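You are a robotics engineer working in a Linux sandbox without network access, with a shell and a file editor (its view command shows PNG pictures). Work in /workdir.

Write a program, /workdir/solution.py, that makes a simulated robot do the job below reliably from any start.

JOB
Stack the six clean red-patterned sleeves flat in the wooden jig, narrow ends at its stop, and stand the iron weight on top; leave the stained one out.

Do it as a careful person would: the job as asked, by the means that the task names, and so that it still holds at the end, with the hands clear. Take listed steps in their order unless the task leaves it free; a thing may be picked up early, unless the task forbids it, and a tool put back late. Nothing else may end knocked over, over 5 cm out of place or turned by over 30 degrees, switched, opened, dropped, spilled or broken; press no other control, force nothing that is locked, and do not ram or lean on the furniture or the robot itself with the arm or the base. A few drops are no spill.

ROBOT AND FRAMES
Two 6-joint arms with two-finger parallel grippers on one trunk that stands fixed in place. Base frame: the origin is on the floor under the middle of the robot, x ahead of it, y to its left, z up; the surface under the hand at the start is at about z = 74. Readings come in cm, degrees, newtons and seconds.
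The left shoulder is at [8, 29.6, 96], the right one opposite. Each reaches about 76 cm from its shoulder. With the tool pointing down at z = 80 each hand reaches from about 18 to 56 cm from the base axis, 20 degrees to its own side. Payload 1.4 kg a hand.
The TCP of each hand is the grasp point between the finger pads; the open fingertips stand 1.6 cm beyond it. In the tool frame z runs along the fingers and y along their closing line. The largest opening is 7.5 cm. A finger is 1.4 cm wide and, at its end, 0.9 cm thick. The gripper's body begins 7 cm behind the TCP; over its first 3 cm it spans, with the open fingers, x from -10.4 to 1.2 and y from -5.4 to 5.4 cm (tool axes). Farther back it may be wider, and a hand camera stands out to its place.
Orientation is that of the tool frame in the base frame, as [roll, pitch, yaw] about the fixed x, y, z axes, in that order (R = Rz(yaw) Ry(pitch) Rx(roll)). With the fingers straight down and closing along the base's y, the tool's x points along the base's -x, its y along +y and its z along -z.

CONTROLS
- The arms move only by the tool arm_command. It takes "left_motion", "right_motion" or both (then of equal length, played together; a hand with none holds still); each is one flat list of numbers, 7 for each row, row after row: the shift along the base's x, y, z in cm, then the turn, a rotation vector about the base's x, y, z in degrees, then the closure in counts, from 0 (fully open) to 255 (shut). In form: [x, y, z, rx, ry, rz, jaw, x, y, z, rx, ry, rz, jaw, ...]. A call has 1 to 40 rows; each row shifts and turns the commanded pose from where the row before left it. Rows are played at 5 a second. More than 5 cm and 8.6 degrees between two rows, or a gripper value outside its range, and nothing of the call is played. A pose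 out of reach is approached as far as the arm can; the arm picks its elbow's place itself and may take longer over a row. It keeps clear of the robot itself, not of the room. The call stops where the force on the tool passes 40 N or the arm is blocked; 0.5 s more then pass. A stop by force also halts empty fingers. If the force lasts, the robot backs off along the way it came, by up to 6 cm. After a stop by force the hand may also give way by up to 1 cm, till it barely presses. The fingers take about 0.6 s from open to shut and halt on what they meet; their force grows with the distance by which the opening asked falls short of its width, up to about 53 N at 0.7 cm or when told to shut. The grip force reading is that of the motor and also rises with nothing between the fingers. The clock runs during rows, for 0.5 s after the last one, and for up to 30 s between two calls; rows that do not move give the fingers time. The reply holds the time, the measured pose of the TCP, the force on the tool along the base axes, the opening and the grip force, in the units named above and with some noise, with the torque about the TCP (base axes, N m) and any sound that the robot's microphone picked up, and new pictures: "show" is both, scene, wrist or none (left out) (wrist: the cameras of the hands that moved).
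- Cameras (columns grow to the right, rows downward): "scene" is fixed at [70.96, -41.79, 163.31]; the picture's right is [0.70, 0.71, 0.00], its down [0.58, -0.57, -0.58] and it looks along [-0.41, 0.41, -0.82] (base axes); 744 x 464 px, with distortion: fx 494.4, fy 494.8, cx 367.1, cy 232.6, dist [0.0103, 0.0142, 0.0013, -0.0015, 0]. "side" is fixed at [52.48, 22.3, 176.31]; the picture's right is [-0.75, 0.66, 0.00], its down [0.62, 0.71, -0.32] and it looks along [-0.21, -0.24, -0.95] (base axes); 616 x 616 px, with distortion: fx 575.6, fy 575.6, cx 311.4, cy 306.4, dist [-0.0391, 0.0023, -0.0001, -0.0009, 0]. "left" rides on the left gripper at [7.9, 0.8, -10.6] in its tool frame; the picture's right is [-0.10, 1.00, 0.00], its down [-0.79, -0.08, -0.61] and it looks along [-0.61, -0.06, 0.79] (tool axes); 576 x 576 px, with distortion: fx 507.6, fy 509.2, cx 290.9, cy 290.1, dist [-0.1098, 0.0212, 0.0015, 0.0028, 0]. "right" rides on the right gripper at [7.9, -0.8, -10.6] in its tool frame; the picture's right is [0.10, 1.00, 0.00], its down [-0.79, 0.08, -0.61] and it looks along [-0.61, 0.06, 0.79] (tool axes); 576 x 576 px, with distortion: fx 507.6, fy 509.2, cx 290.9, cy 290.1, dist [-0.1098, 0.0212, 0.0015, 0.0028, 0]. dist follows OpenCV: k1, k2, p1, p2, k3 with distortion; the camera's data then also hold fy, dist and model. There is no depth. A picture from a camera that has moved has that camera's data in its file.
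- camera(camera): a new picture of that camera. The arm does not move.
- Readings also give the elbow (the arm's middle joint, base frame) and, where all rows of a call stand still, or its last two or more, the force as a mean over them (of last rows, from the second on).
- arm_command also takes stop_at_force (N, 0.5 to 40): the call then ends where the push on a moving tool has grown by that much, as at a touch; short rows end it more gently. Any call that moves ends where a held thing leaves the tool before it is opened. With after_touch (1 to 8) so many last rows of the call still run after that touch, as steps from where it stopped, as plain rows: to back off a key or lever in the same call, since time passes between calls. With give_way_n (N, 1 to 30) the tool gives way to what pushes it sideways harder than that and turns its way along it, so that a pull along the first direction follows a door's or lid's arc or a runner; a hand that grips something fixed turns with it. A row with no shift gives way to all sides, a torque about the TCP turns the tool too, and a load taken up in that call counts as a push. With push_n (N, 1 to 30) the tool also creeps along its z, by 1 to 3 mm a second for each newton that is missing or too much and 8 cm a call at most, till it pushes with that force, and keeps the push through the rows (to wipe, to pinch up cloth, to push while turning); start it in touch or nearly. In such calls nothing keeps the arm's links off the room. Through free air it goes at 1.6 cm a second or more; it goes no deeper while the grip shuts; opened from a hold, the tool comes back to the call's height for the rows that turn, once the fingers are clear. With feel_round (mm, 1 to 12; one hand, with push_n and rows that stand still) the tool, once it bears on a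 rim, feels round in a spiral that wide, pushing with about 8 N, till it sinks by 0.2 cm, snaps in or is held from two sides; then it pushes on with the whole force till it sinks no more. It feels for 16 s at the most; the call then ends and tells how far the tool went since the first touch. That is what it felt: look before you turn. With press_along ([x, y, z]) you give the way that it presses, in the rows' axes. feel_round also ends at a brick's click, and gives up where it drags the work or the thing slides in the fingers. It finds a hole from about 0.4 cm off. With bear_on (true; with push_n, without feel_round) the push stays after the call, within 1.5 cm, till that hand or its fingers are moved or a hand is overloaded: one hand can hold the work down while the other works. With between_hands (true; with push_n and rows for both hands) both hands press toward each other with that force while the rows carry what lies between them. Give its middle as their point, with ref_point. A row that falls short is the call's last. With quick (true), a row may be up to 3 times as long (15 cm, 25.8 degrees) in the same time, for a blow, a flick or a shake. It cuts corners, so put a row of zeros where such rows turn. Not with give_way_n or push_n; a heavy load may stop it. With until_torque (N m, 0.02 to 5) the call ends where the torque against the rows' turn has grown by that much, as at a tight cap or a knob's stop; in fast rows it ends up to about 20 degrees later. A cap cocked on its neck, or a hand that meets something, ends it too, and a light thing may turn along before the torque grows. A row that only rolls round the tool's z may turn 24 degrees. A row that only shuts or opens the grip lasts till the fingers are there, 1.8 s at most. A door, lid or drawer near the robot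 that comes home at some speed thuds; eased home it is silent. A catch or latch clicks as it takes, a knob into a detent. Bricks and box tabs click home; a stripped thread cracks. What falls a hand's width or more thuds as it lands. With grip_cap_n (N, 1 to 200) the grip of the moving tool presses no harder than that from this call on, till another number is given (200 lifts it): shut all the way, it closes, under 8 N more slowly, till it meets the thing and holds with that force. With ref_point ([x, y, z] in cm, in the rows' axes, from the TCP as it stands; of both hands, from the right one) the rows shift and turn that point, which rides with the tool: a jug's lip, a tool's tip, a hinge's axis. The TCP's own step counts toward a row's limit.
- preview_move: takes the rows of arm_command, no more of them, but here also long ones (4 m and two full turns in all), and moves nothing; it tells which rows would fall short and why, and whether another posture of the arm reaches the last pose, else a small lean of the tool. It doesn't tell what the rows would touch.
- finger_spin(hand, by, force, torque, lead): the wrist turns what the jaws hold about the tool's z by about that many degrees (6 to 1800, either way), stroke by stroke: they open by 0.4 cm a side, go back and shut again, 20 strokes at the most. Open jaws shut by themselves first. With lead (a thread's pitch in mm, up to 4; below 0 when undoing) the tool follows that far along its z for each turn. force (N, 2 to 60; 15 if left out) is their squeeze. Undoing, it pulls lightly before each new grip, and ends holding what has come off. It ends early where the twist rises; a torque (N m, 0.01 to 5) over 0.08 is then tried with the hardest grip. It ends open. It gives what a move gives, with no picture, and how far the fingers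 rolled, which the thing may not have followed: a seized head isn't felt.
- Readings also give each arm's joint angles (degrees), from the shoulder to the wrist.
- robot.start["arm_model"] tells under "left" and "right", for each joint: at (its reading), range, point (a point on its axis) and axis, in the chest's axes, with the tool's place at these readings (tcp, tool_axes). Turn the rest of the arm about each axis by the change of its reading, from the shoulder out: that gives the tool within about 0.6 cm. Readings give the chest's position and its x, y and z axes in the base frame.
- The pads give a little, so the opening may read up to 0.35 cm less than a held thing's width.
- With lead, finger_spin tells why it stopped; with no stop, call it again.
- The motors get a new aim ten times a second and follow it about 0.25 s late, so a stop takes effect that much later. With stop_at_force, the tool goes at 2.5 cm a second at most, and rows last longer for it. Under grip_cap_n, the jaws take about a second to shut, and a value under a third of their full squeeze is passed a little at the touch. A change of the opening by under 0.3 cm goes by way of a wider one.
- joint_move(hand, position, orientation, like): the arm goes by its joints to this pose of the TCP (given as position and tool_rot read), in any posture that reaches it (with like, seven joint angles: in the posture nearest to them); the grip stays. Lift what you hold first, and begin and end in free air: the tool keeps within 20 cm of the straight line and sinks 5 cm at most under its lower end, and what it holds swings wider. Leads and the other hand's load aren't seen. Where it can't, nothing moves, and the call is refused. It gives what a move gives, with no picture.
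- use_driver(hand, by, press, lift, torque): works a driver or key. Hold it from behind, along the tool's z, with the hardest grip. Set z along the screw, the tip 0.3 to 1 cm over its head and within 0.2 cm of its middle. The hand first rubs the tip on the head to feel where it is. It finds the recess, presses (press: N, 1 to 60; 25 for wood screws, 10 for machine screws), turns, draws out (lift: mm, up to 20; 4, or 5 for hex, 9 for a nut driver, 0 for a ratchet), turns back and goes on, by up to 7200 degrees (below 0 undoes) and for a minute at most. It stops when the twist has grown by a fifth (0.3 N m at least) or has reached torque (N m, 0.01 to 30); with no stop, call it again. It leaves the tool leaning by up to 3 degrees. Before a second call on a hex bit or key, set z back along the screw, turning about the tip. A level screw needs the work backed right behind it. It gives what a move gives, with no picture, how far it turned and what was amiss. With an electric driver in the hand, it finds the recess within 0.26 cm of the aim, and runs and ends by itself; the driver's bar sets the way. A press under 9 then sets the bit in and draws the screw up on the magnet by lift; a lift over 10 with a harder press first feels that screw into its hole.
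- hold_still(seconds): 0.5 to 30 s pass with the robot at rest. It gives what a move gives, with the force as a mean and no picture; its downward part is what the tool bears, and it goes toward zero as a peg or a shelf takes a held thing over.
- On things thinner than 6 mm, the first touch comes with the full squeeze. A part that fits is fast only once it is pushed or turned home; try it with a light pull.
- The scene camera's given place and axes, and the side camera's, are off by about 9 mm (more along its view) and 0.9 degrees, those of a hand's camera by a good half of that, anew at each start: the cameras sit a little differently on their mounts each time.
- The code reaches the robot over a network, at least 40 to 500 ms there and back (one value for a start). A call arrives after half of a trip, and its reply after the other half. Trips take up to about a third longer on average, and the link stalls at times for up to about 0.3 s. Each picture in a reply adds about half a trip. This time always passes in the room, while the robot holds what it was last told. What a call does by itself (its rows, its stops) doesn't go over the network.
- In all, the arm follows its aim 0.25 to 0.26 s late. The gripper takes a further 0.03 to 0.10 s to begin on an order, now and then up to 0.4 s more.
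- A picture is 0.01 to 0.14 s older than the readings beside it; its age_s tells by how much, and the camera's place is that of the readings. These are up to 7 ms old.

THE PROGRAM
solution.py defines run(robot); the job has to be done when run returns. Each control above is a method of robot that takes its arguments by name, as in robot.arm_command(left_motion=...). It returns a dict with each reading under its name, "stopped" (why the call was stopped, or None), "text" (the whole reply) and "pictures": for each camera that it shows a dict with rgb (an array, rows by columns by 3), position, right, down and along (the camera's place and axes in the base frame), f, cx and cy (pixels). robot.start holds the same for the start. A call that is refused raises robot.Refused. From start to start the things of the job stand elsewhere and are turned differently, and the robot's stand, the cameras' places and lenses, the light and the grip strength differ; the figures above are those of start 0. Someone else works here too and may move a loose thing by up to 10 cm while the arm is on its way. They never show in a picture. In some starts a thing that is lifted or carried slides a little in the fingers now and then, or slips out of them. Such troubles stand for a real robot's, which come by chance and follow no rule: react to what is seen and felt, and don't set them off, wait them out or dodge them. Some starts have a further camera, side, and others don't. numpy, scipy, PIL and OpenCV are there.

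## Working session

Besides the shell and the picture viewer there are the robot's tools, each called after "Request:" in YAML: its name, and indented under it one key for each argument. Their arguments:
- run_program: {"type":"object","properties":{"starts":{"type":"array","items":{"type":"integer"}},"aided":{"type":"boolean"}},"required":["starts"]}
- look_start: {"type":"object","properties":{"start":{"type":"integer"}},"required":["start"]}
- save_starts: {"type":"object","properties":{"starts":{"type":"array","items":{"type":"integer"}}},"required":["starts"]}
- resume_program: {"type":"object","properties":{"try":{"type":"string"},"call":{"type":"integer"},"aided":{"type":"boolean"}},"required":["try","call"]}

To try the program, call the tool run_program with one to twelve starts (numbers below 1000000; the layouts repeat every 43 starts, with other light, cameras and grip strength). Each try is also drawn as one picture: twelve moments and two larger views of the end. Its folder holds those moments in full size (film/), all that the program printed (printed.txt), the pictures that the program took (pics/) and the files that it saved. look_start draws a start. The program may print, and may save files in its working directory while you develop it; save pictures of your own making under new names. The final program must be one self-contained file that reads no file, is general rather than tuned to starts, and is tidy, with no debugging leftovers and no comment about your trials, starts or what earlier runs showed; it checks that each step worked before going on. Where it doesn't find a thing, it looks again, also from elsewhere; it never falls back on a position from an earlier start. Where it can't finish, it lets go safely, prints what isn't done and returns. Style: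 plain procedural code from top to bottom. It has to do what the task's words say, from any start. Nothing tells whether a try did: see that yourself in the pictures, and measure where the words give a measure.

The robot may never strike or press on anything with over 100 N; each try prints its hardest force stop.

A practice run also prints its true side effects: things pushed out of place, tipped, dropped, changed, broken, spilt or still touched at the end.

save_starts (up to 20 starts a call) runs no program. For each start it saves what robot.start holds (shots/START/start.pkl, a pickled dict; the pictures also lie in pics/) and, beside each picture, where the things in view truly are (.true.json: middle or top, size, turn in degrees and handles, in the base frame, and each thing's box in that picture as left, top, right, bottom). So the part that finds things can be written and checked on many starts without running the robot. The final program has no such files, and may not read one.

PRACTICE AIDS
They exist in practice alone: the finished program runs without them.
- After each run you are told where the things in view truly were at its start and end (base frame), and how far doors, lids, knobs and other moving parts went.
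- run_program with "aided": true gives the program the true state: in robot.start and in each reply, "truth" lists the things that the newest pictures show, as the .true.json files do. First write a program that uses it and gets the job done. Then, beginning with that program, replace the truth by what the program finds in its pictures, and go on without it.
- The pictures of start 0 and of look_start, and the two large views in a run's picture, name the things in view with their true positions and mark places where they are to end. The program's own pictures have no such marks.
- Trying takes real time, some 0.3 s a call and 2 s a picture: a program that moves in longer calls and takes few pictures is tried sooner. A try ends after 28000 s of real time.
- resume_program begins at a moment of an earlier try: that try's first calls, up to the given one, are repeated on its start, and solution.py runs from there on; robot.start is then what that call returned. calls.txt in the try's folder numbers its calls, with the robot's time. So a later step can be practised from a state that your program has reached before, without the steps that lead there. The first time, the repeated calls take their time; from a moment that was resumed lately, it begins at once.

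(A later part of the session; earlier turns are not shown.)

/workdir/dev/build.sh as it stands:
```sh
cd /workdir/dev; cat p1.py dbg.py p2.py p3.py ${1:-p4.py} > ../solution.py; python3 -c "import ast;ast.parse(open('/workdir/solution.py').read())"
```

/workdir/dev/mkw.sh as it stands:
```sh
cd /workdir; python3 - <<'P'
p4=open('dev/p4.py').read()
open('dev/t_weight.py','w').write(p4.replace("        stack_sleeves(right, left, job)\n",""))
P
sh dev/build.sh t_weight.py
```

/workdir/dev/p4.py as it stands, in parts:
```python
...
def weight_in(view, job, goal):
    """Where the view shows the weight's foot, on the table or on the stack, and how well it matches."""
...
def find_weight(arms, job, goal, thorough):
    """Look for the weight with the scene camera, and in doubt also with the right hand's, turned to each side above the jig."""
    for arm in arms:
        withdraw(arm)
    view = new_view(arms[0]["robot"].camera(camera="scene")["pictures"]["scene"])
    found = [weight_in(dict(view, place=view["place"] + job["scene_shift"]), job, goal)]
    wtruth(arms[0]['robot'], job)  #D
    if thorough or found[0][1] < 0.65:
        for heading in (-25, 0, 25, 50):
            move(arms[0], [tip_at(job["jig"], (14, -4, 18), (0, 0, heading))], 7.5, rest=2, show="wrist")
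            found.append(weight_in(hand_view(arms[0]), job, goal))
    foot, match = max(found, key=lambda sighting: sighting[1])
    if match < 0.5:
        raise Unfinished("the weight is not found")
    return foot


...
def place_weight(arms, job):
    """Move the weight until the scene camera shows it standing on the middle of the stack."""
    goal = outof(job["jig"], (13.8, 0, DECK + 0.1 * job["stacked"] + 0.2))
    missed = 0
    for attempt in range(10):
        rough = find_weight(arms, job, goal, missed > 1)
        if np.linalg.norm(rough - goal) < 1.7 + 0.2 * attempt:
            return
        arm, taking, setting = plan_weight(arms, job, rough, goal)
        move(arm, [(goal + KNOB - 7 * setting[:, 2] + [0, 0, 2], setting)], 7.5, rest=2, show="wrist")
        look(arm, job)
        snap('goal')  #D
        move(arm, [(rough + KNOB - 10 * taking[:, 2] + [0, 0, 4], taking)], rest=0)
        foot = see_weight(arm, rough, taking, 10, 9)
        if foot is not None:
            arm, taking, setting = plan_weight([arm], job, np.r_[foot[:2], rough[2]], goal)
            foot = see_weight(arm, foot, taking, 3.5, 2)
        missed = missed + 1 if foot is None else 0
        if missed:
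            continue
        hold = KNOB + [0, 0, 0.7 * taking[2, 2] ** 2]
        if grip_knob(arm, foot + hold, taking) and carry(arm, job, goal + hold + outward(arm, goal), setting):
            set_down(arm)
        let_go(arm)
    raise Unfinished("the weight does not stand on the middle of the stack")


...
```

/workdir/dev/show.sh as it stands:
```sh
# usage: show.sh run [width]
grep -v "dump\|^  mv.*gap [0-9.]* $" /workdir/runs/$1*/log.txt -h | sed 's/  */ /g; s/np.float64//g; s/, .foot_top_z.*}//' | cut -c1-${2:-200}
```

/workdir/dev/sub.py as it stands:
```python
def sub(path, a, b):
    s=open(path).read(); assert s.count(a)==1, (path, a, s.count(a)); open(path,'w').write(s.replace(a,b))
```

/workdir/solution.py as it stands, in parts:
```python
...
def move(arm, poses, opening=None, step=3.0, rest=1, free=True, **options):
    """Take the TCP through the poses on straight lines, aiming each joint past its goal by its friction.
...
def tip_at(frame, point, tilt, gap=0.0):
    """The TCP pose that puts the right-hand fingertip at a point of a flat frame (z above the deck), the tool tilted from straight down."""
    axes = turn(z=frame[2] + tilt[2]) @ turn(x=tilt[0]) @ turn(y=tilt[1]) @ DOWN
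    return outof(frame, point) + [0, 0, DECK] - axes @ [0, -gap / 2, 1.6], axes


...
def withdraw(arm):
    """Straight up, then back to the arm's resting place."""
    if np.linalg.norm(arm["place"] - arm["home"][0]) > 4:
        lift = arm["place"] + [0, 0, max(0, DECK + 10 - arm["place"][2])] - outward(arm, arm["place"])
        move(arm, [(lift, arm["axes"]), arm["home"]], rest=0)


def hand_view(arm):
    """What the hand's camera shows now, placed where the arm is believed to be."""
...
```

View /workdir/dev/a.png

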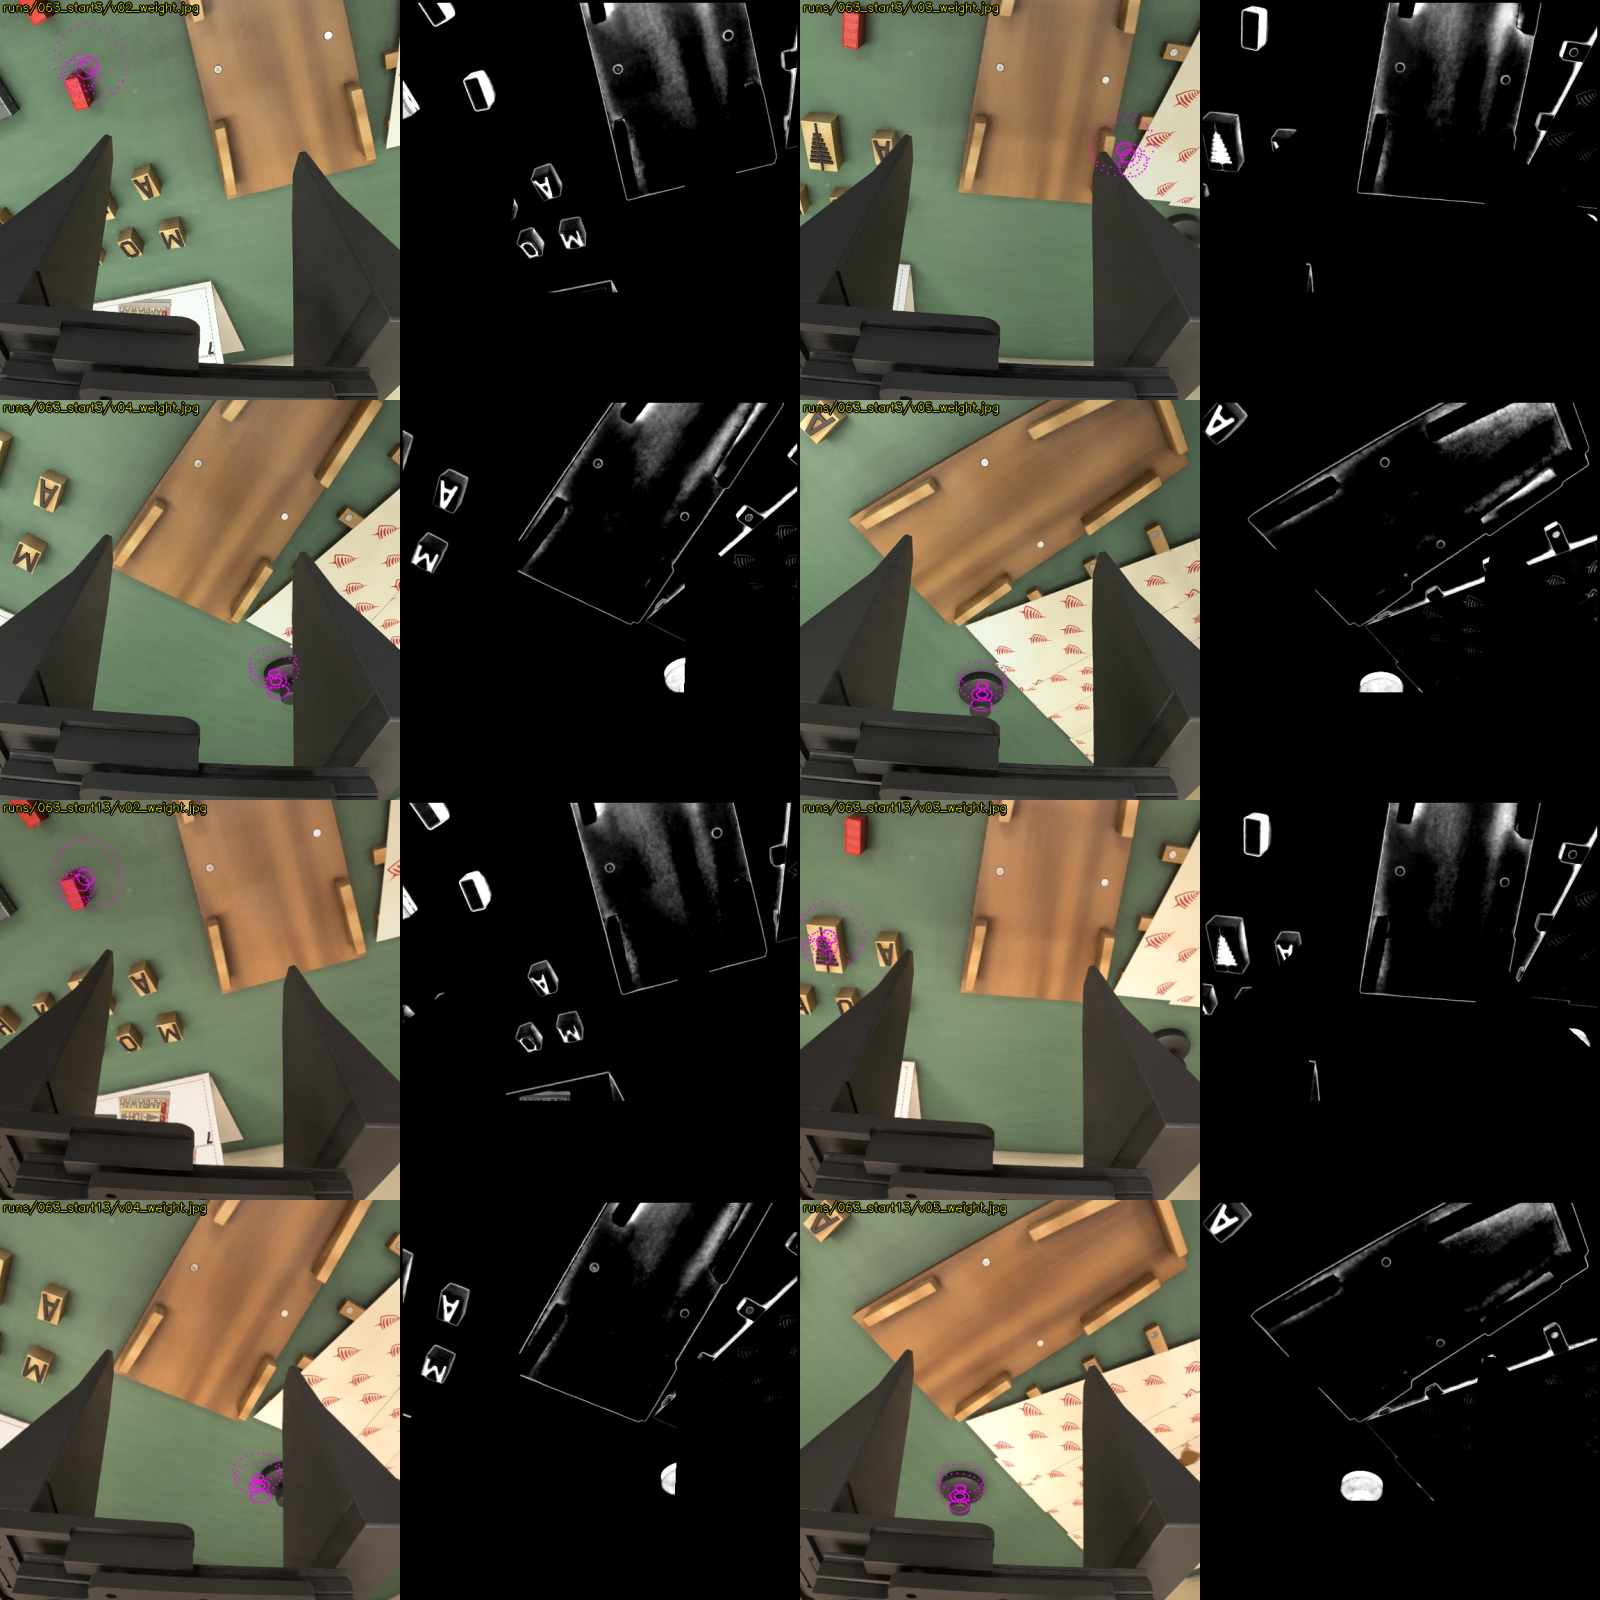

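```bash
cd /workdir; python3 - <<'E'
import sys; sys.path.insert(0,'dev')
from sub import sub
sub('dev/p4.py','''        for heading in (-25, 0, 25, 50):
            move(arms[0], [tip_at(job["jig"], (14, -4, 18), (0, 0, heading))], 7.5, rest=2, show="wrist")
            found.append(weight_in(hand_view(arms[0]), job, goal))
''','''        for heading in (-12, 10, 32, 54):
            move(arms[0], [tip_at(job["jig"], (20, -4, 18), (0, -22, heading))], 7.5, rest=2, show="wrist")
            found.append(weight_in(hand_view(arms[0]), job, goal))
        withdraw(arms[0])
''')
E
sh dev/mkw.sh; sed -i 's/find_weight(arms, job, goal, missed > 1)/find_weight(arms, job, goal, attempt == 0)/' solution.py; python3 -c "import solution"
```

```text
(no output)
```

Request:
run_program:
  starts: [3,13,12]
  aided: true

```text
start 3: the program ran to its end; ended at 79 s after 41 calls; force stops 0; side effects: none; picture: runs/064_start3/film.png
truly, at the start (base frame, cm): red-patterned sleeve middle [33.4, 44.2, 75.0]; red-patterned sleeve middle [33.7, 36.9, 75.0]; red-patterned sleeve middle [34.0, 30.1, 75.0]; red-patterned sleeve middle [33.4, 22.9, 75.0]; red-patterned sleeve middle [34.0, 8.9, 75.0]; red-patterned sleeve middle [33.4, 1.8, 75.0]; round iron weight middle [51.8, 5.4, 76.3], turned -63.0 degrees; red locking key middle [31.5, -32.0, 75.0], turned -98.0 degrees; red locking key middle [23.5, -32.0, 75.0], turned -83.0 degrees; spit picture block middle [42.8, -36.5, 75.2], turned -2.0 degrees; letter r block middle [42.8, -43.0, 75.2], turned -96.0 degrees; steel printing frame middle [26.0, -49.5, 74.9], turned -90.0 degrees; letter a block middle [42.8, -30.0, 75.2], turned -87.0 degrees; stained red-patterned sleeve middle [33.7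, 16.1, 75.0]; letter o block middle [50.5, -35.6, 75.2], turned -85.0 degrees; letter a block middle [50.5, -41.1, 75.2], turned 88.0 degrees
truly, at the end (base frame, cm): red-patterned sleeve middle [33.4, 44.2, 75.0]; red-patterned sleeve middle [33.7, 36.9, 75.0]; red-patterned sleeve middle [34.0, 30.1, 75.0]; red-patterned sleeve middle [33.4, 22.9, 75.0]; red-patterned sleeve middle [33.9, 9.0, 75.0]; red-patterned sleeve middle [33.3, 1.9, 75.0]; round iron weight middle [33.3, -14.7, 77.5], turned -92.0 degrees; red locking key middle [23.5, -32.0, 75.0], turned -83.0 degrees; red locking key middle [31.5, -32.0, 75.0], turned -98.0 degrees; steel printing frame middle [26.0, -49.5, 74.9], turned -90.0 degrees; spit picture block middle [42.8, -36.5, 75.2], turned -2.0 degrees; letter r block middle [42.8, -43.0, 75.2], turned -96.0 degrees; stained red-patterned sleeve middle [33.7, 16.1, 75.0]; letter a block middle [42.8, -30.0, 75.2], turned -87.0 degrees; letter o block middle [50.5, -35.6, 75.2], turned -85.0 degrees; letter a block middle [50.5, -41.1, 75.2], turned 88.0 degrees

start 13: the program ran to its end; ended at 66 s after 41 calls; force stops 0; side effects: none; picture: runs/064_start13/film.png
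truly, at the start (base frame, cm): red-patterned sleeve middle [43.4, 49.2, 75.0]; red-patterned sleeve middle [43.7, 41.9, 75.0]; red-patterned sleeve middle [44.0, 35.1, 75.0]; red-patterned sleeve middle [43.4, 27.9, 75.0]; red-patterned sleeve middle [44.0, 14.0, 75.0]; red-patterned sleeve middle [43.4, 6.9, 75.0]; round iron weight middle [64.6, 9.7, 76.3], turned 29.0 degrees; steel printing frame middle [36.0, -44.5, 74.9], turned -90.0 degrees; red locking key middle [33.5, -27.0, 75.0], turned -83.0 degrees; red locking key middle [41.5, -27.0, 75.0], turned -98.0 degrees; stained red-patterned sleeve middle [43.7, 21.2, 75.0]; letter r block middle [52.8, -38.0, 75.2], turned -96.0 degrees; spit picture block middle [52.8, -31.5, 75.2], turned -2.0 degrees; letter a block middle [52.8, -25.0, 75.2], turned -87.0 degrees; yellow spacing bar middle [38.5, -62.0, 74.6], turned 2.0 degrees; letter a block middle [60.5, -36.1, 75.2], turned 88.0 degrees
truly, at the end (base frame, cm): red-patterned sleeve middle [43.4, 49.2, 75.0]; red-patterned sleeve middle [43.7, 41.9, 75.0]; red-patterned sleeve middle [44.0, 35.1, 75.0]; red-patterned sleeve middle [43.4, 27.9, 75.0]; red-patterned sleeve middle [44.0, 14.0, 75.0]; red-patterned sleeve middle [43.4, 6.9, 75.0]; round iron weight middle [43.3, -9.6, 77.5], turned 1.0 degrees; steel printing frame middle [36.0, -44.5, 74.9], turned -90.0 degrees; red locking key middle [33.5, -27.0, 75.0], turned -83.0 degrees; red locking key middle [41.5, -27.0, 75.0], turned -98.0 degrees; stained red-patterned sleeve middle [43.7, 21.2, 75.0]; letter r block middle [52.8, -38.0, 75.2], turned -96.0 degrees; spit picture block middle [52.8, -31.5, 75.2], turned -2.0 degrees; yellow spacing bar middle [38.5, -62.0, 74.6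], turned 2.0 degrees; letter a block middle [52.8, -25.0, 75.2], turned -87.0 degrees; letter a block middle [60.5, -36.1, 75.2], turned 88.0 degrees

start 12: the program ran to its end; ended at 68 s after 40 calls; force stops 0; side effects: none; picture: runs/064_start12/film.png
truly, at the start (base frame, cm): red-patterned sleeve middle [33.4, 34.2, 75.0]; red-patterned sleeve middle [33.7, 26.9, 75.0]; red-patterned sleeve middle [34.0, 20.1, 75.0]; red-patterned sleeve middle [33.4, 12.9, 75.0]; red-patterned sleeve middle [34.0, -1.0, 75.0]; red-patterned sleeve middle [33.4, -8.2, 75.0]; round iron weight middle [59.0, -15.3, 76.3], turned -180.0 degrees; red locking key middle [23.5, -42.0, 75.0], turned -83.0 degrees; red locking key middle [31.5, -42.0, 75.0], turned -98.0 degrees; stained red-patterned sleeve middle [33.7, 6.1, 75.0]; steel printing frame middle [26.0, -59.5, 74.9], turned -90.0 degrees; spit picture block middle [42.8, -46.5, 75.2], turned -2.0 degrees; letter a block middle [42.8, -40.0, 75.2], turned -87.0 degrees; letter r block middle [42.8, -53.0, 75.2], turned -96.0 degrees; letter o block middle [50.5, -45.6, 75.2], turned -85.0 degrees; letter m block middle [50.5, -40.0, 75.2], turned -94.0 degrees
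truly, at the end (base frame, cm): red-patterned sleeve middle [33.4, 34.2, 75.0]; red-patterned sleeve middle [33.7, 26.9, 75.0]; red-patterned sleeve middle [34.0, 20.1, 75.0]; red-patterned sleeve middle [33.4, 12.9, 75.0]; red-patterned sleeve middle [34.0, -1.0, 75.0]; red-patterned sleeve middle [33.4, -8.2, 75.0]; round iron weight middle [33.0, -24.4, 77.5], turned -156.0 degrees; red locking key middle [23.5, -42.0, 75.0], turned -83.0 degrees; red locking key middle [31.5, -42.0, 75.0], turned -98.0 degrees; stained red-patterned sleeve middle [33.7, 6.1, 75.0]; steel printing frame middle [26.0, -59.5, 74.9], turned -90.0 degrees; spit picture block middle [42.8, -46.5, 75.2], turned -2.0 degrees; letter a block middle [42.8, -40.0, 75.2], turned -87.0 degrees; letter r block middle [42.8, -53.0, 75.2], turned -96.0 degrees; letter o block middle [50.5, -45.6, 75.2], turned -85.0 degrees; letter m block middle [50.5, -40.0, 75.2], turned -94.0 degrees
```

```bash
cd /workdir; for r in 064_start3 064_start13 064_start12; do echo == $r; sh dev/show.sh $r 130 | grep -E "scene w|RESYNC|stopped|cam"; done; sh dev/build.sh; python3 -c "import solution"
```

```text
== 064_start3
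 cam [ 1. 0. -4.] [ 0.7 0.08 -0.22 -0.18 0.23 0.89] 162 0.89
 cam [ 0. 0. -0.] [ 0.71 0.4 -0.72 0.37 0.53 0.23] 106 0.91
 scene weight [51.9 6.07 74. ] 0.8426292166757883 [32.6 20.4 74. ]
 scene weight [ 49.8 -27.53 74. ] 0.2174177265549022 [ 30.5 -13.2 74. ]
 scene weight [53.3 6.07 74. ] 0.7702431609921079 [34. 20.4 74. ]
 scene weight [52.6 4.67 74. ] 0.4332663756379511 [33.3 19. 74. ]
 scene weight [53.3 5.37 74. ] 0.8289337018139977 [34. 19.7 74. ]
 cam [ 0. -2. -4.] [-0.68 1.23 -0.33 -4.17 -0.45 1.69] 104 0.98
 scene weight [ 32.9 -14.23 75.2 ] 0.8540672209785916 [13.6 0.1 75.2]
== 064_start13
 cam [ 1.5 3. -0. ] [-2.59 -0.35 -0.11 -0.01 -4.04 0.39] 173 0.96
 cam [ 0. 0. -0.] [ 0.73 0.3 -0.8 0.71 0.84 0.32] 109 0.92
 scene weight [64.64 8.95 74. ] 0.7816906780346307 [35.45 18.29 74. ]
 scene weight [ 75.84 -41.45 74. ] 0.4712909197762347 [ 46.21 -32.21 74. ]
 scene weight [65.34 9.65 74. ] 0.8771068458091182 [36.16 18.98 74. ]
 scene weight [63.94 8.25 74. ] 0.7625459440639277 [34.75 17.59 74. ]
 scene weight [65.34 9.65 74. ] 0.8087097055913786 [36.16 18.98 74. ]
 cam [-0.5 0.5 -0. ] [ 0.55 -0.71 -0.43 -0.4 -0.36 0.07] 109 0.92
 scene weight [42.84 -9.75 75.2 ] 0.8952084847040478 [13.49 -0.22 75.2 ]
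== 064_start12
 cam [ 1. -0.5 -0. ] [-0.8 0.55 -0.49 -1.19 -1.97 -1.67] 179 0.92
 cam [ 0. 0. -0.] [ 0.23 0.54 -0.58 -0.15 0.38 0.41] 107 0.94
 scene weight [ 59.85 -14.85 74. ] 0.8584057754768937 [40.3 9.2 74. ]
 scene weight [ 60.55 -14.15 74. ] 0.8664919337850692 [41. 9.9 74. ]
 scene weight [ 60.55 -14.15 74. ] 0.8162875728563443 [41. 9.9 74. ]
 scene weight [ 59.85 -14.85 74. ] 0.8114582221129187 [40.3 9.2 74. ]
 scene weight [ 59.15 -16.25 74. ] 0.8084340436969604 [39.6 7.8 74. ]
 cam [ 0. 0. -0.] [-0.41 -0.39 0.42 0.25 0.87 0.77] 161 0.95
 scene weight [ 33.55 -23.55 75.2 ] 0.8483204016266792 [14. 0.5 75.2]
```

Request:
run_program:
  starts: [43,44,45,46,47,48,51,52,56,57,58,62]

```text
start 43: the program ran to its end; ended at 533 s after 284 calls; force stops 0; side effects: none; picture: runs/065_start43/film.png
truly, at the start (base frame, cm): red-patterned sleeve middle [38.4, 39.2, 75.0]; red-patterned sleeve middle [38.7, 31.9, 75.0]; red-patterned sleeve middle [39.0, 25.1, 75.0]; red-patterned sleeve middle [38.4, 17.9, 75.0]; red-patterned sleeve middle [39.0, 4.0, 75.0]; red-patterned sleeve middle [38.4, -3.1, 75.0]; round iron weight middle [55.5, -6.5, 76.3], turned -180.0 degrees; red locking key middle [28.5, -37.0, 75.0], turned -83.0 degrees; red locking key middle [36.5, -37.0, 75.0], turned -98.0 degrees; steel printing frame middle [31.0, -54.5, 74.9], turned -90.0 degrees; spit picture block middle [47.8, -41.5, 75.2], turned -2.0 degrees; letter r block middle [47.8, -48.0, 75.2], turned -96.0 degrees; letter a block middle [47.8, -35.0, 75.2], turned -87.0 degrees; stained red-patterned sleeve middle [38.7, 11.2, 75.0]; letter o block middle [55.5, -40.5, 75.2], turned -85.0 degrees; letter a block middle [55.5, -46.1, 75.2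], turned 88.0 degrees
truly, at the end (base frame, cm): red-patterned sleeve middle [38.5, -19.9, 75.5]; red-patterned sleeve middle [38.5, -19.9, 75.5]; red-patterned sleeve middle [38.5, -19.6, 75.4]; red-patterned sleeve middle [38.5, -19.7, 75.3]; red-patterned sleeve middle [38.5, -19.9, 75.3]; red-patterned sleeve middle [38.5, -19.5, 75.2]; round iron weight middle [37.5, -19.6, 77.8], turned 174.0 degrees; red locking key middle [28.5, -37.0, 75.0], turned -83.0 degrees; red locking key middle [36.5, -37.0, 75.0], turned -98.0 degrees; steel printing frame middle [31.0, -54.5, 74.9], turned -90.0 degrees; spit picture block middle [47.8, -41.5, 75.2], turned -2.0 degrees; letter r block middle [47.8, -48.0, 75.2], turned -96.0 degrees; letter a block middle [47.8, -35.0, 75.2], turned -87.0 degrees; stained red-patterned sleeve middle [37.9, 10.7, 75.0]; letter o block middle [55.5, -40.5, 75.2], turned -85.0 degrees; letter a block middle [55.5, -46.1, 75.2], turned 88.0 degrees

start 44: the program ran to its end; ended at 475 s after 274 calls; force stops 0; side effects: none; picture: runs/065_start44/film.png
truly, at the start (base frame, cm): red-patterned sleeve middle [43.4, 39.2, 75.0]; red-patterned sleeve middle [43.7, 31.9, 75.0]; red-patterned sleeve middle [44.0, 25.1, 75.0]; red-patterned sleeve middle [43.4, 17.9, 75.0]; red-patterned sleeve middle [44.0, 3.9, 75.0]; red-patterned sleeve middle [43.4, -3.2, 75.0]; round iron weight middle [63.7, -15.8, 76.3], turned -60.0 degrees; red locking key middle [33.5, -37.0, 75.0], turned -83.0 degrees; steel printing frame middle [36.0, -54.5, 74.9], turned -90.0 degrees; red locking key middle [41.5, -37.0, 75.0], turned -98.0 degrees; stained red-patterned sleeve middle [43.7, 11.1, 75.0]; spit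 picture block middle [52.8, -41.5, 75.2], turned -2.0 degrees; letter r block middle [52.8, -48.0, 75.2], turned -96.0 degrees; letter a block middle [52.8, -35.0, 75.2], turned -87.0 degrees; letter a block middle [60.5, -46.1, 75.2], turned 88.0 degrees; letter o block middle [60.5, -40.6, 75.2], turned -85.0 degrees
truly, at the end (base frame, cm): red-patterned sleeve middle [43.5, -19.7, 75.5]; red-patterned sleeve middle [43.4, -19.7, 75.5]; red-patterned sleeve middle [43.5, -19.8, 75.4]; red-patterned sleeve middle [43.4, -19.6, 75.3]; red-patterned sleeve middle [43.5, -19.8, 75.3]; red-patterned sleeve middle [43.4, -20.0, 75.2]; round iron weight middle [43.6, -19.2, 77.8], turned -58.0 degrees; red locking key middle [33.5, -37.0, 75.0], turned -83.0 degrees; steel printing frame middle [36.0, -54.5, 74.9], turned -90.0 degrees; red locking key middle [41.5, -37.0, 75.0], turned -98.0 degrees; spit picture block middle [52.8, -41.5, 75.2], turned -2.0 degrees; letter r block middle [52.8, -48.0, 75.2], turned -96.0 degrees; letter a block middle [52.8, -35.0, 75.2], turned -87.0 degrees; stained red-patterned sleeve middle [43.3, 10.6, 75.0]; letter a block middle [60.5, -46.1, 75.2], turned 88.0 degrees; letter o block middle [60.5, -40.6, 75.2], turned -85.0 degrees

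start 45: the program ran to its end; ended at 457 s after 258 calls; force stops 0; side effects: none; picture: runs/065_start45/film.png
truly, at the start (base frame, cm): red-patterned sleeve middle [33.4, 34.2, 75.0]; red-patterned sleeve middle [33.7, 26.9, 75.0]; red-patterned sleeve middle [34.0, 20.1, 75.0]; red-patterned sleeve middle [33.4, 12.9, 75.0]; red-patterned sleeve middle [34.0, -1.0, 75.0]; red-patterned sleeve middle [33.4, -8.2, 75.0]; round iron weight middle [64.8, -29.9, 76.3], turned -158.0 degrees; red locking key middle [23.5, -42.0, 75.0], turned -83.0 degrees; red locking key middle [31.5, -42.0, 75.0], turned -98.0 degrees; stained red-patterned sleeve middle [33.7, 6.1, 75.0]; steel printing frame middle [26.0, -59.5, 74.9], turned -90.0 degrees; spit picture block middle [42.8, -46.5, 75.2], turned -2.0 degrees; letter a block middle [42.8, -40.0, 75.2], turned -87.0 degrees; letter r block middle [42.8, -53.0, 75.2], turned -96.0 degrees; letter o block middle [50.5, -45.6, 75.2], turned -85.0 degrees; letter a block middle [50.5, -51.1, 75.2], turned 88.0 degrees
truly, at the end (base frame, cm): red-patterned sleeve middle [33.6, -24.5, 75.5]; red-patterned sleeve middle [33.5, -24.5, 75.5]; red-patterned sleeve middle [33.5, -24.3, 75.4]; red-patterned sleeve middle [33.5, -24.7, 75.3]; red-patterned sleeve middle [33.5, -24.8, 75.3]; red-patterned sleeve middle [33.6, -24.5, 75.2]; round iron weight middle [32.6, -24.1, 77.8], turned -110.0 degrees; red locking key middle [23.5, -42.0, 75.0], turned -83.0 degrees; red locking key middle [31.5, -42.0, 75.0], turned -98.0 degrees; steel printing frame middle [26.0, -59.5, 74.9], turned -90.0 degrees; spit picture block middle [42.8, -46.5, 75.2], turned -2.0 degrees; letter a block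 middle [42.8, -40.0, 75.2], turned -87.0 degrees; letter r block middle [42.8, -53.0, 75.2], turned -96.0 degrees; stained red-patterned sleeve middle [33.0, 5.4, 75.0]; letter o block middle [50.5, -45.6, 75.2], turned -85.0 degrees; letter a block middle [50.5, -51.1, 75.2], turned 88.0 degrees

start 46: the program ran to its end; ended at 711 s after 344 calls; force stops 0; side effects: none; picture: runs/065_start46/film.png
truly, at the start (base frame, cm): red-patterned sleeve middle [33.4, 44.2, 75.0]; red-patterned sleeve middle [33.7, 36.9, 75.0]; red-patterned sleeve middle [34.0, 30.1, 75.0]; red-patterned sleeve middle [33.4, 22.9, 75.0]; red-patterned sleeve middle [34.0, 9.0, 75.0]; red-patterned sleeve middle [33.4, 1.8, 75.0]; round iron weight middle [51.8, 5.4, 76.3], turned -63.0 degrees; stained red-patterned sleeve middle [33.7, 16.1, 75.0]; red locking key middle [23.5, -32.0, 75.0], turned -83.0 degrees; red locking key middle [31.5, -32.0, 75.0], turned -98.0 degrees; letter a block middle [42.8, -30.0, 75.2], turned -87.0 degrees; letter m block middle [50.5, -30.0, 75.2], turned -94.0 degrees; spit picture block middle [42.8, -36.5, 75.2], turned -2.0 degrees
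truly, at the end (base frame, cm): red-patterned sleeve middle [33.4, -14.2, 75.6]; red-patterned sleeve middle [33.6, -14.0, 75.5]; red-patterned sleeve middle [33.5, -14.3, 75.4]; red-patterned sleeve middle [33.5, -14.6, 75.3]; red-patterned sleeve middle [33.5, -14.7, 75.3]; red-patterned sleeve middle [33.5, -14.3, 75.2]; round iron weight middle [33.2, -14.1, 77.8], turned -47.0 degrees; stained red-patterned sleeve middle [32.4, 16.6, 75.0]; red locking key middle [23.5, -32.0, 75.0], turned -83.0 degrees; red locking key middle [31.5, -32.0, 75.0], turned -98.0 degrees; letter a block middle [42.8, -30.0, 75.2], turned -87.0 degrees; letter m block middle [50.5, -30.0, 75.2], turned -94.0 degrees; spit picture block middle [42.8, -36.5, 75.2], turned -2.0 degrees

start 47: the program ran to its end; ended at 536 s after 286 calls; force stops 0; side effects: none; picture: runs/065_start47/film.png
truly, at the start (base frame, cm): red-patterned sleeve middle [38.4, 49.2, 75.0]; red-patterned sleeve middle [38.7, 41.9, 75.0]; red-patterned sleeve middle [39.0, 35.1, 75.0]; red-patterned sleeve middle [38.4, 27.9, 75.0]; red-patterned sleeve middle [39.0, 13.9, 75.0]; red-patterned sleeve middle [38.4, 6.8, 75.0]; round iron weight middle [58.3, 2.4, 76.3], turned 34.0 degrees; steel printing frame middle [31.0, -44.5, 74.9], turned -90.0 degrees; red locking key middle [28.5, -27.0, 75.0], turned -83.0 degrees; red locking key middle [36.5, -27.0, 75.0], turned -98.0 degrees; stained red-patterned sleeve middle [38.7, 21.1, 75.0]; letter r block middle [47.8, -38.0, 75.2], turned -96.0 degrees; spit picture block middle [47.8, -31.5, 75.2], turned -2.0 degrees; letter a block middle [47.8, -25.0, 75.2], turned -87.0 degrees; letter a block middle [55.5, -36.1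, 75.2], turned 88.0 degrees; letter s block middle [55.5, -41.7, 75.2], turned -93.0 degrees
truly, at the end (base frame, cm): red-patterned sleeve middle [38.7, -10.0, 75.5]; red-patterned sleeve middle [38.4, -9.3, 75.5]; red-patterned sleeve middle [38.4, -9.8, 75.4]; red-patterned sleeve middle [38.5, -9.6, 75.3]; red-patterned sleeve middle [38.5, -9.7, 75.3]; red-patterned sleeve middle [38.4, -9.4, 75.2]; round iron weight middle [38.3, -10.0, 77.8], turned 11.0 degrees; steel printing frame middle [31.0, -44.5, 74.9], turned -90.0 degrees; red locking key middle [28.5, -27.0, 75.0], turned -83.0 degrees; red locking key middle [36.5, -27.0, 75.0], turned -98.0 degrees; letter r block middle [47.8, -38.0, 75.2], turned -96.0 degrees; spit picture block middle [47.8, -31.5, 75.2], turned -2.0 degrees; letter a block middle [47.8, -25.0, 75.2], turned -87.0 degrees; letter a block middle [55.5, -36.1, 75.2], turned 88.0 degrees; letter s block middle [55.5, -41.7, 75.2], turned -93.0 degrees; stained red-patterned sleeve middle [38.4, 20.7, 75.0]

start 48: the program ran to its end; ended at 438 s after 244 calls; force stops 0; side effects: none; picture: runs/065_start48/film.png
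truly, at the start (base frame, cm): red-patterned sleeve middle [43.4, 34.2, 75.0]; red-patterned sleeve middle [43.7, 26.9, 75.0]; red-patterned sleeve middle [44.0, 20.1, 75.0]; red-patterned sleeve middle [43.4, 12.9, 75.0]; red-patterned sleeve middle [44.0, -1.0, 75.0]; red-patterned sleeve middle [43.4, -8.1, 75.0]; round iron weight middle [73.0, -17.3, 76.3], turned -16.0 degrees; red locking key middle [33.5, -42.0, 75.0], turned -83.0 degrees; stained red-patterned sleeve middle [43.7, 6.2, 75.0]; red locking key middle [41.5, -42.0, 75.0], turned -98.0 degrees; steel printing frame middle [36.0, -59.5, 74.9], turned -90.0 degrees; spit picture block middle [52.8, -46.5, 75.2], turned -2.0 degrees; letter a block middle [52.8, -40.0, 75.2], turned -87.0 degrees; letter r block middle [52.8, -53.0, 75.2], turned -96.0 degrees; letter o block middle [60.5, -45.5, 75.2], turned -85.0 degrees; letter m block middle [60.5, -40.0, 75.2], turned -94.0 degrees
truly, at the end (base frame, cm): red-patterned sleeve middle [43.5, -24.9, 75.5]; red-patterned sleeve middle [43.5, -24.5, 75.5]; red-patterned sleeve middle [43.5, -24.8, 75.4]; red-patterned sleeve middle [43.4, -24.6, 75.3]; red-patterned sleeve middle [43.5, -24.8, 75.3]; red-patterned sleeve middle [43.6, -24.5, 75.2]; round iron weight middle [43.2, -24.3, 77.8], turned -6.0 degrees; red locking key middle [33.5, -42.0, 75.0], turned -83.0 degrees; red locking key middle [41.5, -42.0, 75.0], turned -98.0 degrees; steel printing frame middle [36.0, -59.5, 74.9], turned -90.0 degrees; stained red-patterned sleeve middle [42.9, 5.8, 75.0]; spit picture block middle [52.8, -46.5, 75.2], turned -2.0 degrees; letter a block middle [52.8, -40.0, 75.2], turned -87.0 degrees; letter r block middle [52.8, -53.0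, 75.2], turned -96.0 degrees; letter o block middle [60.5, -45.5, 75.2], turned -85.0 degrees

start 51: the program ran to its end; ended at 624 s after 313 calls; force stops 5, the hardest at 40 N; side effects: none; picture: runs/065_start51/film.png
truly, at the start (base frame, cm): red-patterned sleeve middle [33.4, 39.2, 75.0]; red-patterned sleeve middle [33.7, 31.9, 75.0]; red-patterned sleeve middle [34.0, 25.1, 75.0]; red-patterned sleeve middle [33.4, 17.9, 75.0]; red-patterned sleeve middle [34.0, 3.9, 75.0]; red-patterned sleeve middle [33.4, -3.2, 75.0]; round iron weight middle [63.4, -16.2, 76.3], turned 140.0 degrees; red locking key middle [31.5, -37.0, 75.0], turned -98.0 degrees; red locking key middle [23.5, -37.0, 75.0], turned -83.0 degrees; stained red-patterned sleeve middle [33.7, 11.1, 75.0]; steel printing frame middle [26.0, -54.5, 74.9], turned -90.0 degrees; spit picture block middle [42.8, -41.5, 75.2], turned -2.0 degrees; letter r block middle [42.8, -48.0, 75.2], turned -96.0 degrees; letter a block middle [42.8, -35.0, 75.2], turned -87.0 degrees; letter o block middle [50.5, -40.6, 75.2], turned -85.0 degrees; letter a block middle [50.5, -46.1, 75.2], turned 88.0 degrees
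truly, at the end (base frame, cm): red-patterned sleeve middle [33.9, -20.0, 75.5]; red-patterned sleeve middle [33.5, -19.8, 75.5]; red-patterned sleeve middle [33.5, -20.0, 75.4]; red-patterned sleeve middle [33.4, -19.9, 75.4]; red-patterned sleeve middle [33.4, -20.0, 75.3]; red-patterned sleeve middle [33.5, -19.3, 75.2]; round iron weight middle [63.4, -16.2, 76.3], turned 140.0 degrees; red locking key middle [23.5, -37.0, 75.0], turned -83.0 degrees; red locking key middle [31.5, -37.0, 75.0], turned -98.0 degrees; stained red-patterned sleeve middle [33.2, -3.6, 75.0]; letter a block middle [42.8, -35.0, 75.2], turned -87.0 degrees; spit picture block middle [42.8, -41.5, 75.2], turned -2.0 degrees; letter m block middle [50.5, -35.0, 75.2], turned -94.0 degrees; letter r block middle [42.8, -48.0, 75.2], turned -96.0 degrees; steel printing frame middle [26.0, -54.5, 74.9], turned -90.0 degrees; letter o block middle [50.5, -40.6, 75.2], turned -85.0 degrees
Not done: stacking the clean sleeves and standing the weight on them, because the right arm is blocked.
Not done: taking the right hand clear, because the right arm is blocked.

start 52: the program ran to its end; ended at 465 s after 267 calls; force stops 0; side effects: none; picture: runs/065_start52/film.png
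truly, at the start (base frame, cm): red-patterned sleeve middle [43.4, 44.2, 75.0]; red-patterned sleeve middle [43.7, 36.9, 75.0]; red-patterned sleeve middle [44.0, 30.1, 75.0]; red-patterned sleeve middle [43.4, 22.9, 75.0]; red-patterned sleeve middle [44.0, 8.9, 75.0]; red-patterned sleeve middle [43.4, 1.8, 75.0]; round iron weight middle [70.0, -17.4, 76.3], turned 96.0 degrees; red locking key middle [33.5, -32.0, 75.0], turned -83.0 degrees; steel printing frame middle [36.0, -49.5, 74.9], turned -90.0 degrees; stained red-patterned sleeve middle [43.7, 16.1, 75.0]; red locking key middle [41.5, -32.0, 75.0], turned -98.0 degrees; letter r block middle [52.8, -43.0, 75.2], turned -96.0 degrees; spit picture block middle [52.8, -36.5, 75.2], turned -2.0 degrees; letter a block middle [52.8, -30.0, 75.2], turned -87.0 degrees; yellow spacing bar middle [38.5, -67.0, 74.6], turned 2.0 degrees; letter a block middle [60.5, -41.1, 75.2], turned 88.0 degrees
truly, at the end (base frame, cm): red-patterned sleeve middle [43.4, -14.9, 75.5]; red-patterned sleeve middle [43.5, -14.9, 75.5]; red-patterned sleeve middle [43.4, -15.0, 75.4]; red-patterned sleeve middle [43.4, -14.8, 75.3]; red-patterned sleeve middle [43.4, -14.9, 75.3]; red-patterned sleeve middle [43.4, -14.6, 75.2]; round iron weight middle [43.1, -14.4, 77.8], turned 107.0 degrees; red locking key middle [33.5, -32.0, 75.0], turned -83.0 degrees; steel printing frame middle [36.0, -49.5, 74.9], turned -90.0 degrees; red locking key middle [41.5, -32.0, 75.0], turned -98.0 degrees; letter r block middle [52.8, -43.0, 75.2], turned -96.0 degrees; spit picture block middle [52.8, -36.5, 75.2], turned -2.0 degrees; yellow spacing bar middle [38.5, -67.0, 74.6], turned 2.0 degrees; letter a block middle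 [52.8, -30.0, 75.2], turned -87.0 degrees; stained red-patterned sleeve middle [42.9, 15.7, 75.0]; letter a block middle [60.5, -41.1, 75.2], turned 88.0 degrees

start 56: the program ran to its end; ended at 488 s after 266 calls; force stops 0; side effects: none; picture: runs/065_start56/film.png
truly, at the start (base frame, cm): red-patterned sleeve middle [43.4, 49.2, 75.0]; red-patterned sleeve middle [43.7, 41.9, 75.0]; red-patterned sleeve middle [44.0, 35.1, 75.0]; red-patterned sleeve middle [43.4, 27.9, 75.0]; red-patterned sleeve middle [44.0, 13.9, 75.0]; red-patterned sleeve middle [43.4, 6.8, 75.0]; round iron weight middle [64.6, 9.7, 76.3], turned 29.0 degrees; steel printing frame middle [36.0, -44.5, 74.9], turned -90.0 degrees; red locking key middle [33.5, -27.0, 75.0], turned -83.0 degrees; red locking key middle [41.5, -27.0, 75.0], turned -98.0 degrees; stained red-patterned sleeve middle [43.7, 21.1, 75.0]; letter r block middle [52.8, -38.0, 75.2], turned -96.0 degrees; spit picture block middle [52.8, -31.5, 75.2], turned -2.0 degrees; letter a block middle [52.8, -25.0, 75.2], turned -87.0 degrees; yellow spacing bar middle [38.5, -62.0, 74.6], turned 2.0 degrees; letter a block middle [60.5, -36.1, 75.2], turned 88.0 degrees
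truly, at the end (base frame, cm): red-patterned sleeve middle [43.7, -10.0, 75.5]; red-patterned sleeve middle [43.4, -10.0, 75.5]; red-patterned sleeve middle [43.4, -10.0, 75.4]; red-patterned sleeve middle [43.5, -9.9, 75.3]; red-patterned sleeve middle [43.5, -10.0, 75.3]; red-patterned sleeve middle [43.4, -9.4, 75.2]; round iron weight middle [43.0, -9.9, 77.8], turned -1.0 degrees; steel printing frame middle [36.0, -44.5, 74.9], turned -90.0 degrees; red locking key middle [33.5, -27.0, 75.0], turned -83.0 degrees; red locking key middle [41.5, -27.0, 75.0], turned -98.0 degrees; letter r block middle [52.8, -38.0, 75.2], turned -96.0 degrees; spit picture block middle [52.8, -31.5, 75.2], turned -2.0 degrees; yellow spacing bar middle [38.5, -62.0, 74.6], turned 2.0 degrees; letter a block middle [52.8, -25.0, 75.2], turned -87.0 degrees; stained red-patterned sleeve middle [43.4, 20.8, 75.0]; letter a block middle [60.5, -36.1, 75.2], turned 88.0 degrees

start 57: the program ran to its end; ended at 444 s after 248 calls; force stops 0; side effects: none; picture: runs/065_start57/film.png
truly, at the start (base frame, cm): red-patterned sleeve middle [38.4, 44.2, 75.0]; red-patterned sleeve middle [38.7, 36.9, 75.0]; red-patterned sleeve middle [39.0, 30.1, 75.0]; red-patterned sleeve middle [38.4, 22.9, 75.0]; red-patterned sleeve middle [39.0, 9.0, 75.0]; red-patterned sleeve middle [38.4, 1.9, 75.0]; round iron weight middle [66.6, -4.7, 76.3], turned -130.0 degrees; red locking key middle [28.5, -32.0, 75.0], turned -83.0 degrees; steel printing frame middle [31.0, -49.5, 74.9], turned -90.0 degrees; red locking key middle [36.5, -32.0, 75.0], turned -98.0 degrees; stained red-patterned sleeve middle [38.7, 16.2, 75.0]; letter r block middle [47.8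, -43.0, 75.2], turned -96.0 degrees; spit picture block middle [47.8, -36.5, 75.2], turned -2.0 degrees; letter a block middle [47.8, -30.0, 75.2], turned -87.0 degrees; letter a block middle [55.5, -41.1, 75.2], turned 88.0 degrees; letter o block middle [55.5, -35.5, 75.2], turned -85.0 degrees
truly, at the end (base frame, cm): red-patterned sleeve middle [38.4, -15.0, 75.5]; red-patterned sleeve middle [38.5, -15.0, 75.5]; red-patterned sleeve middle [38.6, -14.7, 75.4]; red-patterned sleeve middle [38.8, -14.5, 75.3]; red-patterned sleeve middle [38.6, -14.6, 75.3]; red-patterned sleeve middle [38.6, -14.4, 75.2]; round iron weight middle [38.6, -14.3, 77.8], turned -127.0 degrees; red locking key middle [28.5, -32.0, 75.0], turned -83.0 degrees; steel printing frame middle [31.0, -49.5, 74.9], turned -90.0 degrees; red locking key middle [36.5, -32.0, 75.0], turned -98.0 degrees; letter r block middle [47.8, -43.0, 75.2], turned -96.0 degrees; spit picture block middle [47.8, -36.5, 75.2], turned -2.0 degrees; letter a block middle [47.8, -30.0, 75.2], turned -87.0 degrees; letter a block middle [55.5, -41.1, 75.2], turned 88.0 degrees; letter o block middle [55.5, -35.5, 75.2], turned -85.0 degrees; letter s block middle [55.5, -46.7, 75.2], turned -93.0 degrees

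start 58: the program ran to its end; ended at 325 s after 164 calls; force stops 2, the hardest at 40 N; side effects: none; picture: runs/065_start58/film.png
truly, at the start (base frame, cm): red-patterned sleeve middle [33.4, 49.2, 75.0]; red-patterned sleeve middle [33.7, 41.9, 75.0]; red-patterned sleeve middle [34.0, 35.1, 75.0]; red-patterned sleeve middle [33.4, 27.9, 75.0]; red-patterned sleeve middle [34.0, 13.9, 75.0]; red-patterned sleeve middle [33.4, 6.8, 75.0]; round iron weight middle [55.2, -6.8, 76.3], turned -95.0 degrees; steel printing frame middle [26.0, -44.5, 74.9], turned -90.0 degrees; red locking key middle [31.5, -27.0, 75.0], turned -98.0 degrees; letter r block middle [42.8, -38.0, 75.2], turned -96.0 degrees; red locking key middle [23.5, -27.0, 75.0], turned -83.0 degrees; spit picture block middle [42.8, -31.5, 75.2], turned -2.0 degrees; letter a block middle [42.8, -25.0, 75.2], turned -87.0 degrees; letter a block middle [50.5, -36.1, 75.2], turned 88.0 degrees; letter s block middle [50.5, -41.7, 75.2], turned -93.0 degrees; letter o block middle [50.5, -30.6, 75.2], turned -85.0 degrees
truly, at the end (base frame, cm): red-patterned sleeve middle [33.4, 49.1, 75.0]; red-patterned sleeve middle [31.9, 22.0, 75.2]; red-patterned sleeve middle [33.5, -9.6, 75.4]; red-patterned sleeve middle [33.5, -9.6, 75.4]; red-patterned sleeve middle [33.5, -9.8, 75.3]; red-patterned sleeve middle [33.6, -9.5, 75.2]; round iron weight middle [55.2, -6.8, 76.3], turned -95.0 degrees; steel printing frame middle [26.0, -44.5, 74.9], turned -90.0 degrees; red locking key middle [23.5, -27.0, 75.0], turned -83.0 degrees; red locking key middle [31.5, -27.0, 75.0], turned -98.0 degrees; letter r block middle [42.8, -38.0, 75.2], turned -96.0 degrees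; spit picture block middle [42.8, -31.5, 75.2], turned -2.0 degrees; letter a block middle [42.8, -25.0, 75.2], turned -87.0 degrees; letter a block middle [50.5, -36.1, 75.2], turned 88.0 degrees; letter s block middle [50.5, -41.7, 75.2], turned -93.0 degrees; letter o block middle [50.5, -30.6, 75.2], turned -85.0 degrees
Not done: stacking the clean sleeves and standing the weight on them, because sleeve 6 of the row is not found.

start 62: the program ran to its end; ended at 469 s after 255 calls; force stops 0; side effects: none; picture: runs/065_start62/film.png
truly, at the start (base frame, cm): red-patterned sleeve middle [38.4, 34.2, 75.0]; red-patterned sleeve middle [38.7, 26.9, 75.0]; red-patterned sleeve middle [39.0, 20.1, 75.0]; red-patterned sleeve middle [38.4, 12.9, 75.0]; red-patterned sleeve middle [39.0, -1.1, 75.0]; red-patterned sleeve middle [38.4, -8.2, 75.0]; round iron weight middle [65.2, -14.1, 76.3], turned 87.0 degrees; red locking key middle [28.5, -42.0, 75.0], turned -83.0 degrees; red locking key middle [36.5, -42.0, 75.0], turned -98.0 degrees; stained red-patterned sleeve middle [38.7, 6.1, 75.0]; steel printing frame middle [31.0, -59.5, 74.9], turned -90.0 degrees; spit picture block middle [47.8, -46.5, 75.2], turned -2.0 degrees; letter a block middle [47.8, -40.0, 75.2], turned -87.0 degrees; letter r block middle [47.8, -53.0, 75.2], turned -96.0 degrees; letter o block middle [55.5, -45.6, 75.2], turned -85.0 degrees; letter m block middle [55.5, -40.0, 75.2], turned -94.0 degrees
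truly, at the end (base frame, cm): red-patterned sleeve middle [38.5, -25.0, 75.5]; red-patterned sleeve middle [38.5, -24.5, 75.5]; red-patterned sleeve middle [38.5, -24.7, 75.4]; red-patterned sleeve middle [38.4, -24.8, 75.3]; red-patterned sleeve middle [38.6, -24.6, 75.3]; red-patterned sleeve middle [38.5, -24.5, 75.2]; round iron weight middle [37.5, -24.3, 77.8], turned 83.0 degrees; red locking key middle [28.5, -42.0, 75.0], turned -83.0 degrees; red locking key middle [36.5, -42.0, 75.0], turned -98.0 degrees; steel printing frame middle [31.0, -59.5, 74.9], turned -90.0 degrees; letter a block middle [47.8, -40.0, 75.2], turned -87.0 degrees; spit picture block middle [47.8, -46.5, 75.2], turned -2.0 degrees; letter r block middle [47.8, -53.0, 75.2], turned -96.0 degrees; stained red-patterned sleeve middle [38.1, 5.7, 75.0]; letter o block middle [55.5, -45.6, 75.2], turned -85.0 degrees; letter m block middle [55.5, -40.0, 75.2], turned -94.0 degrees
```

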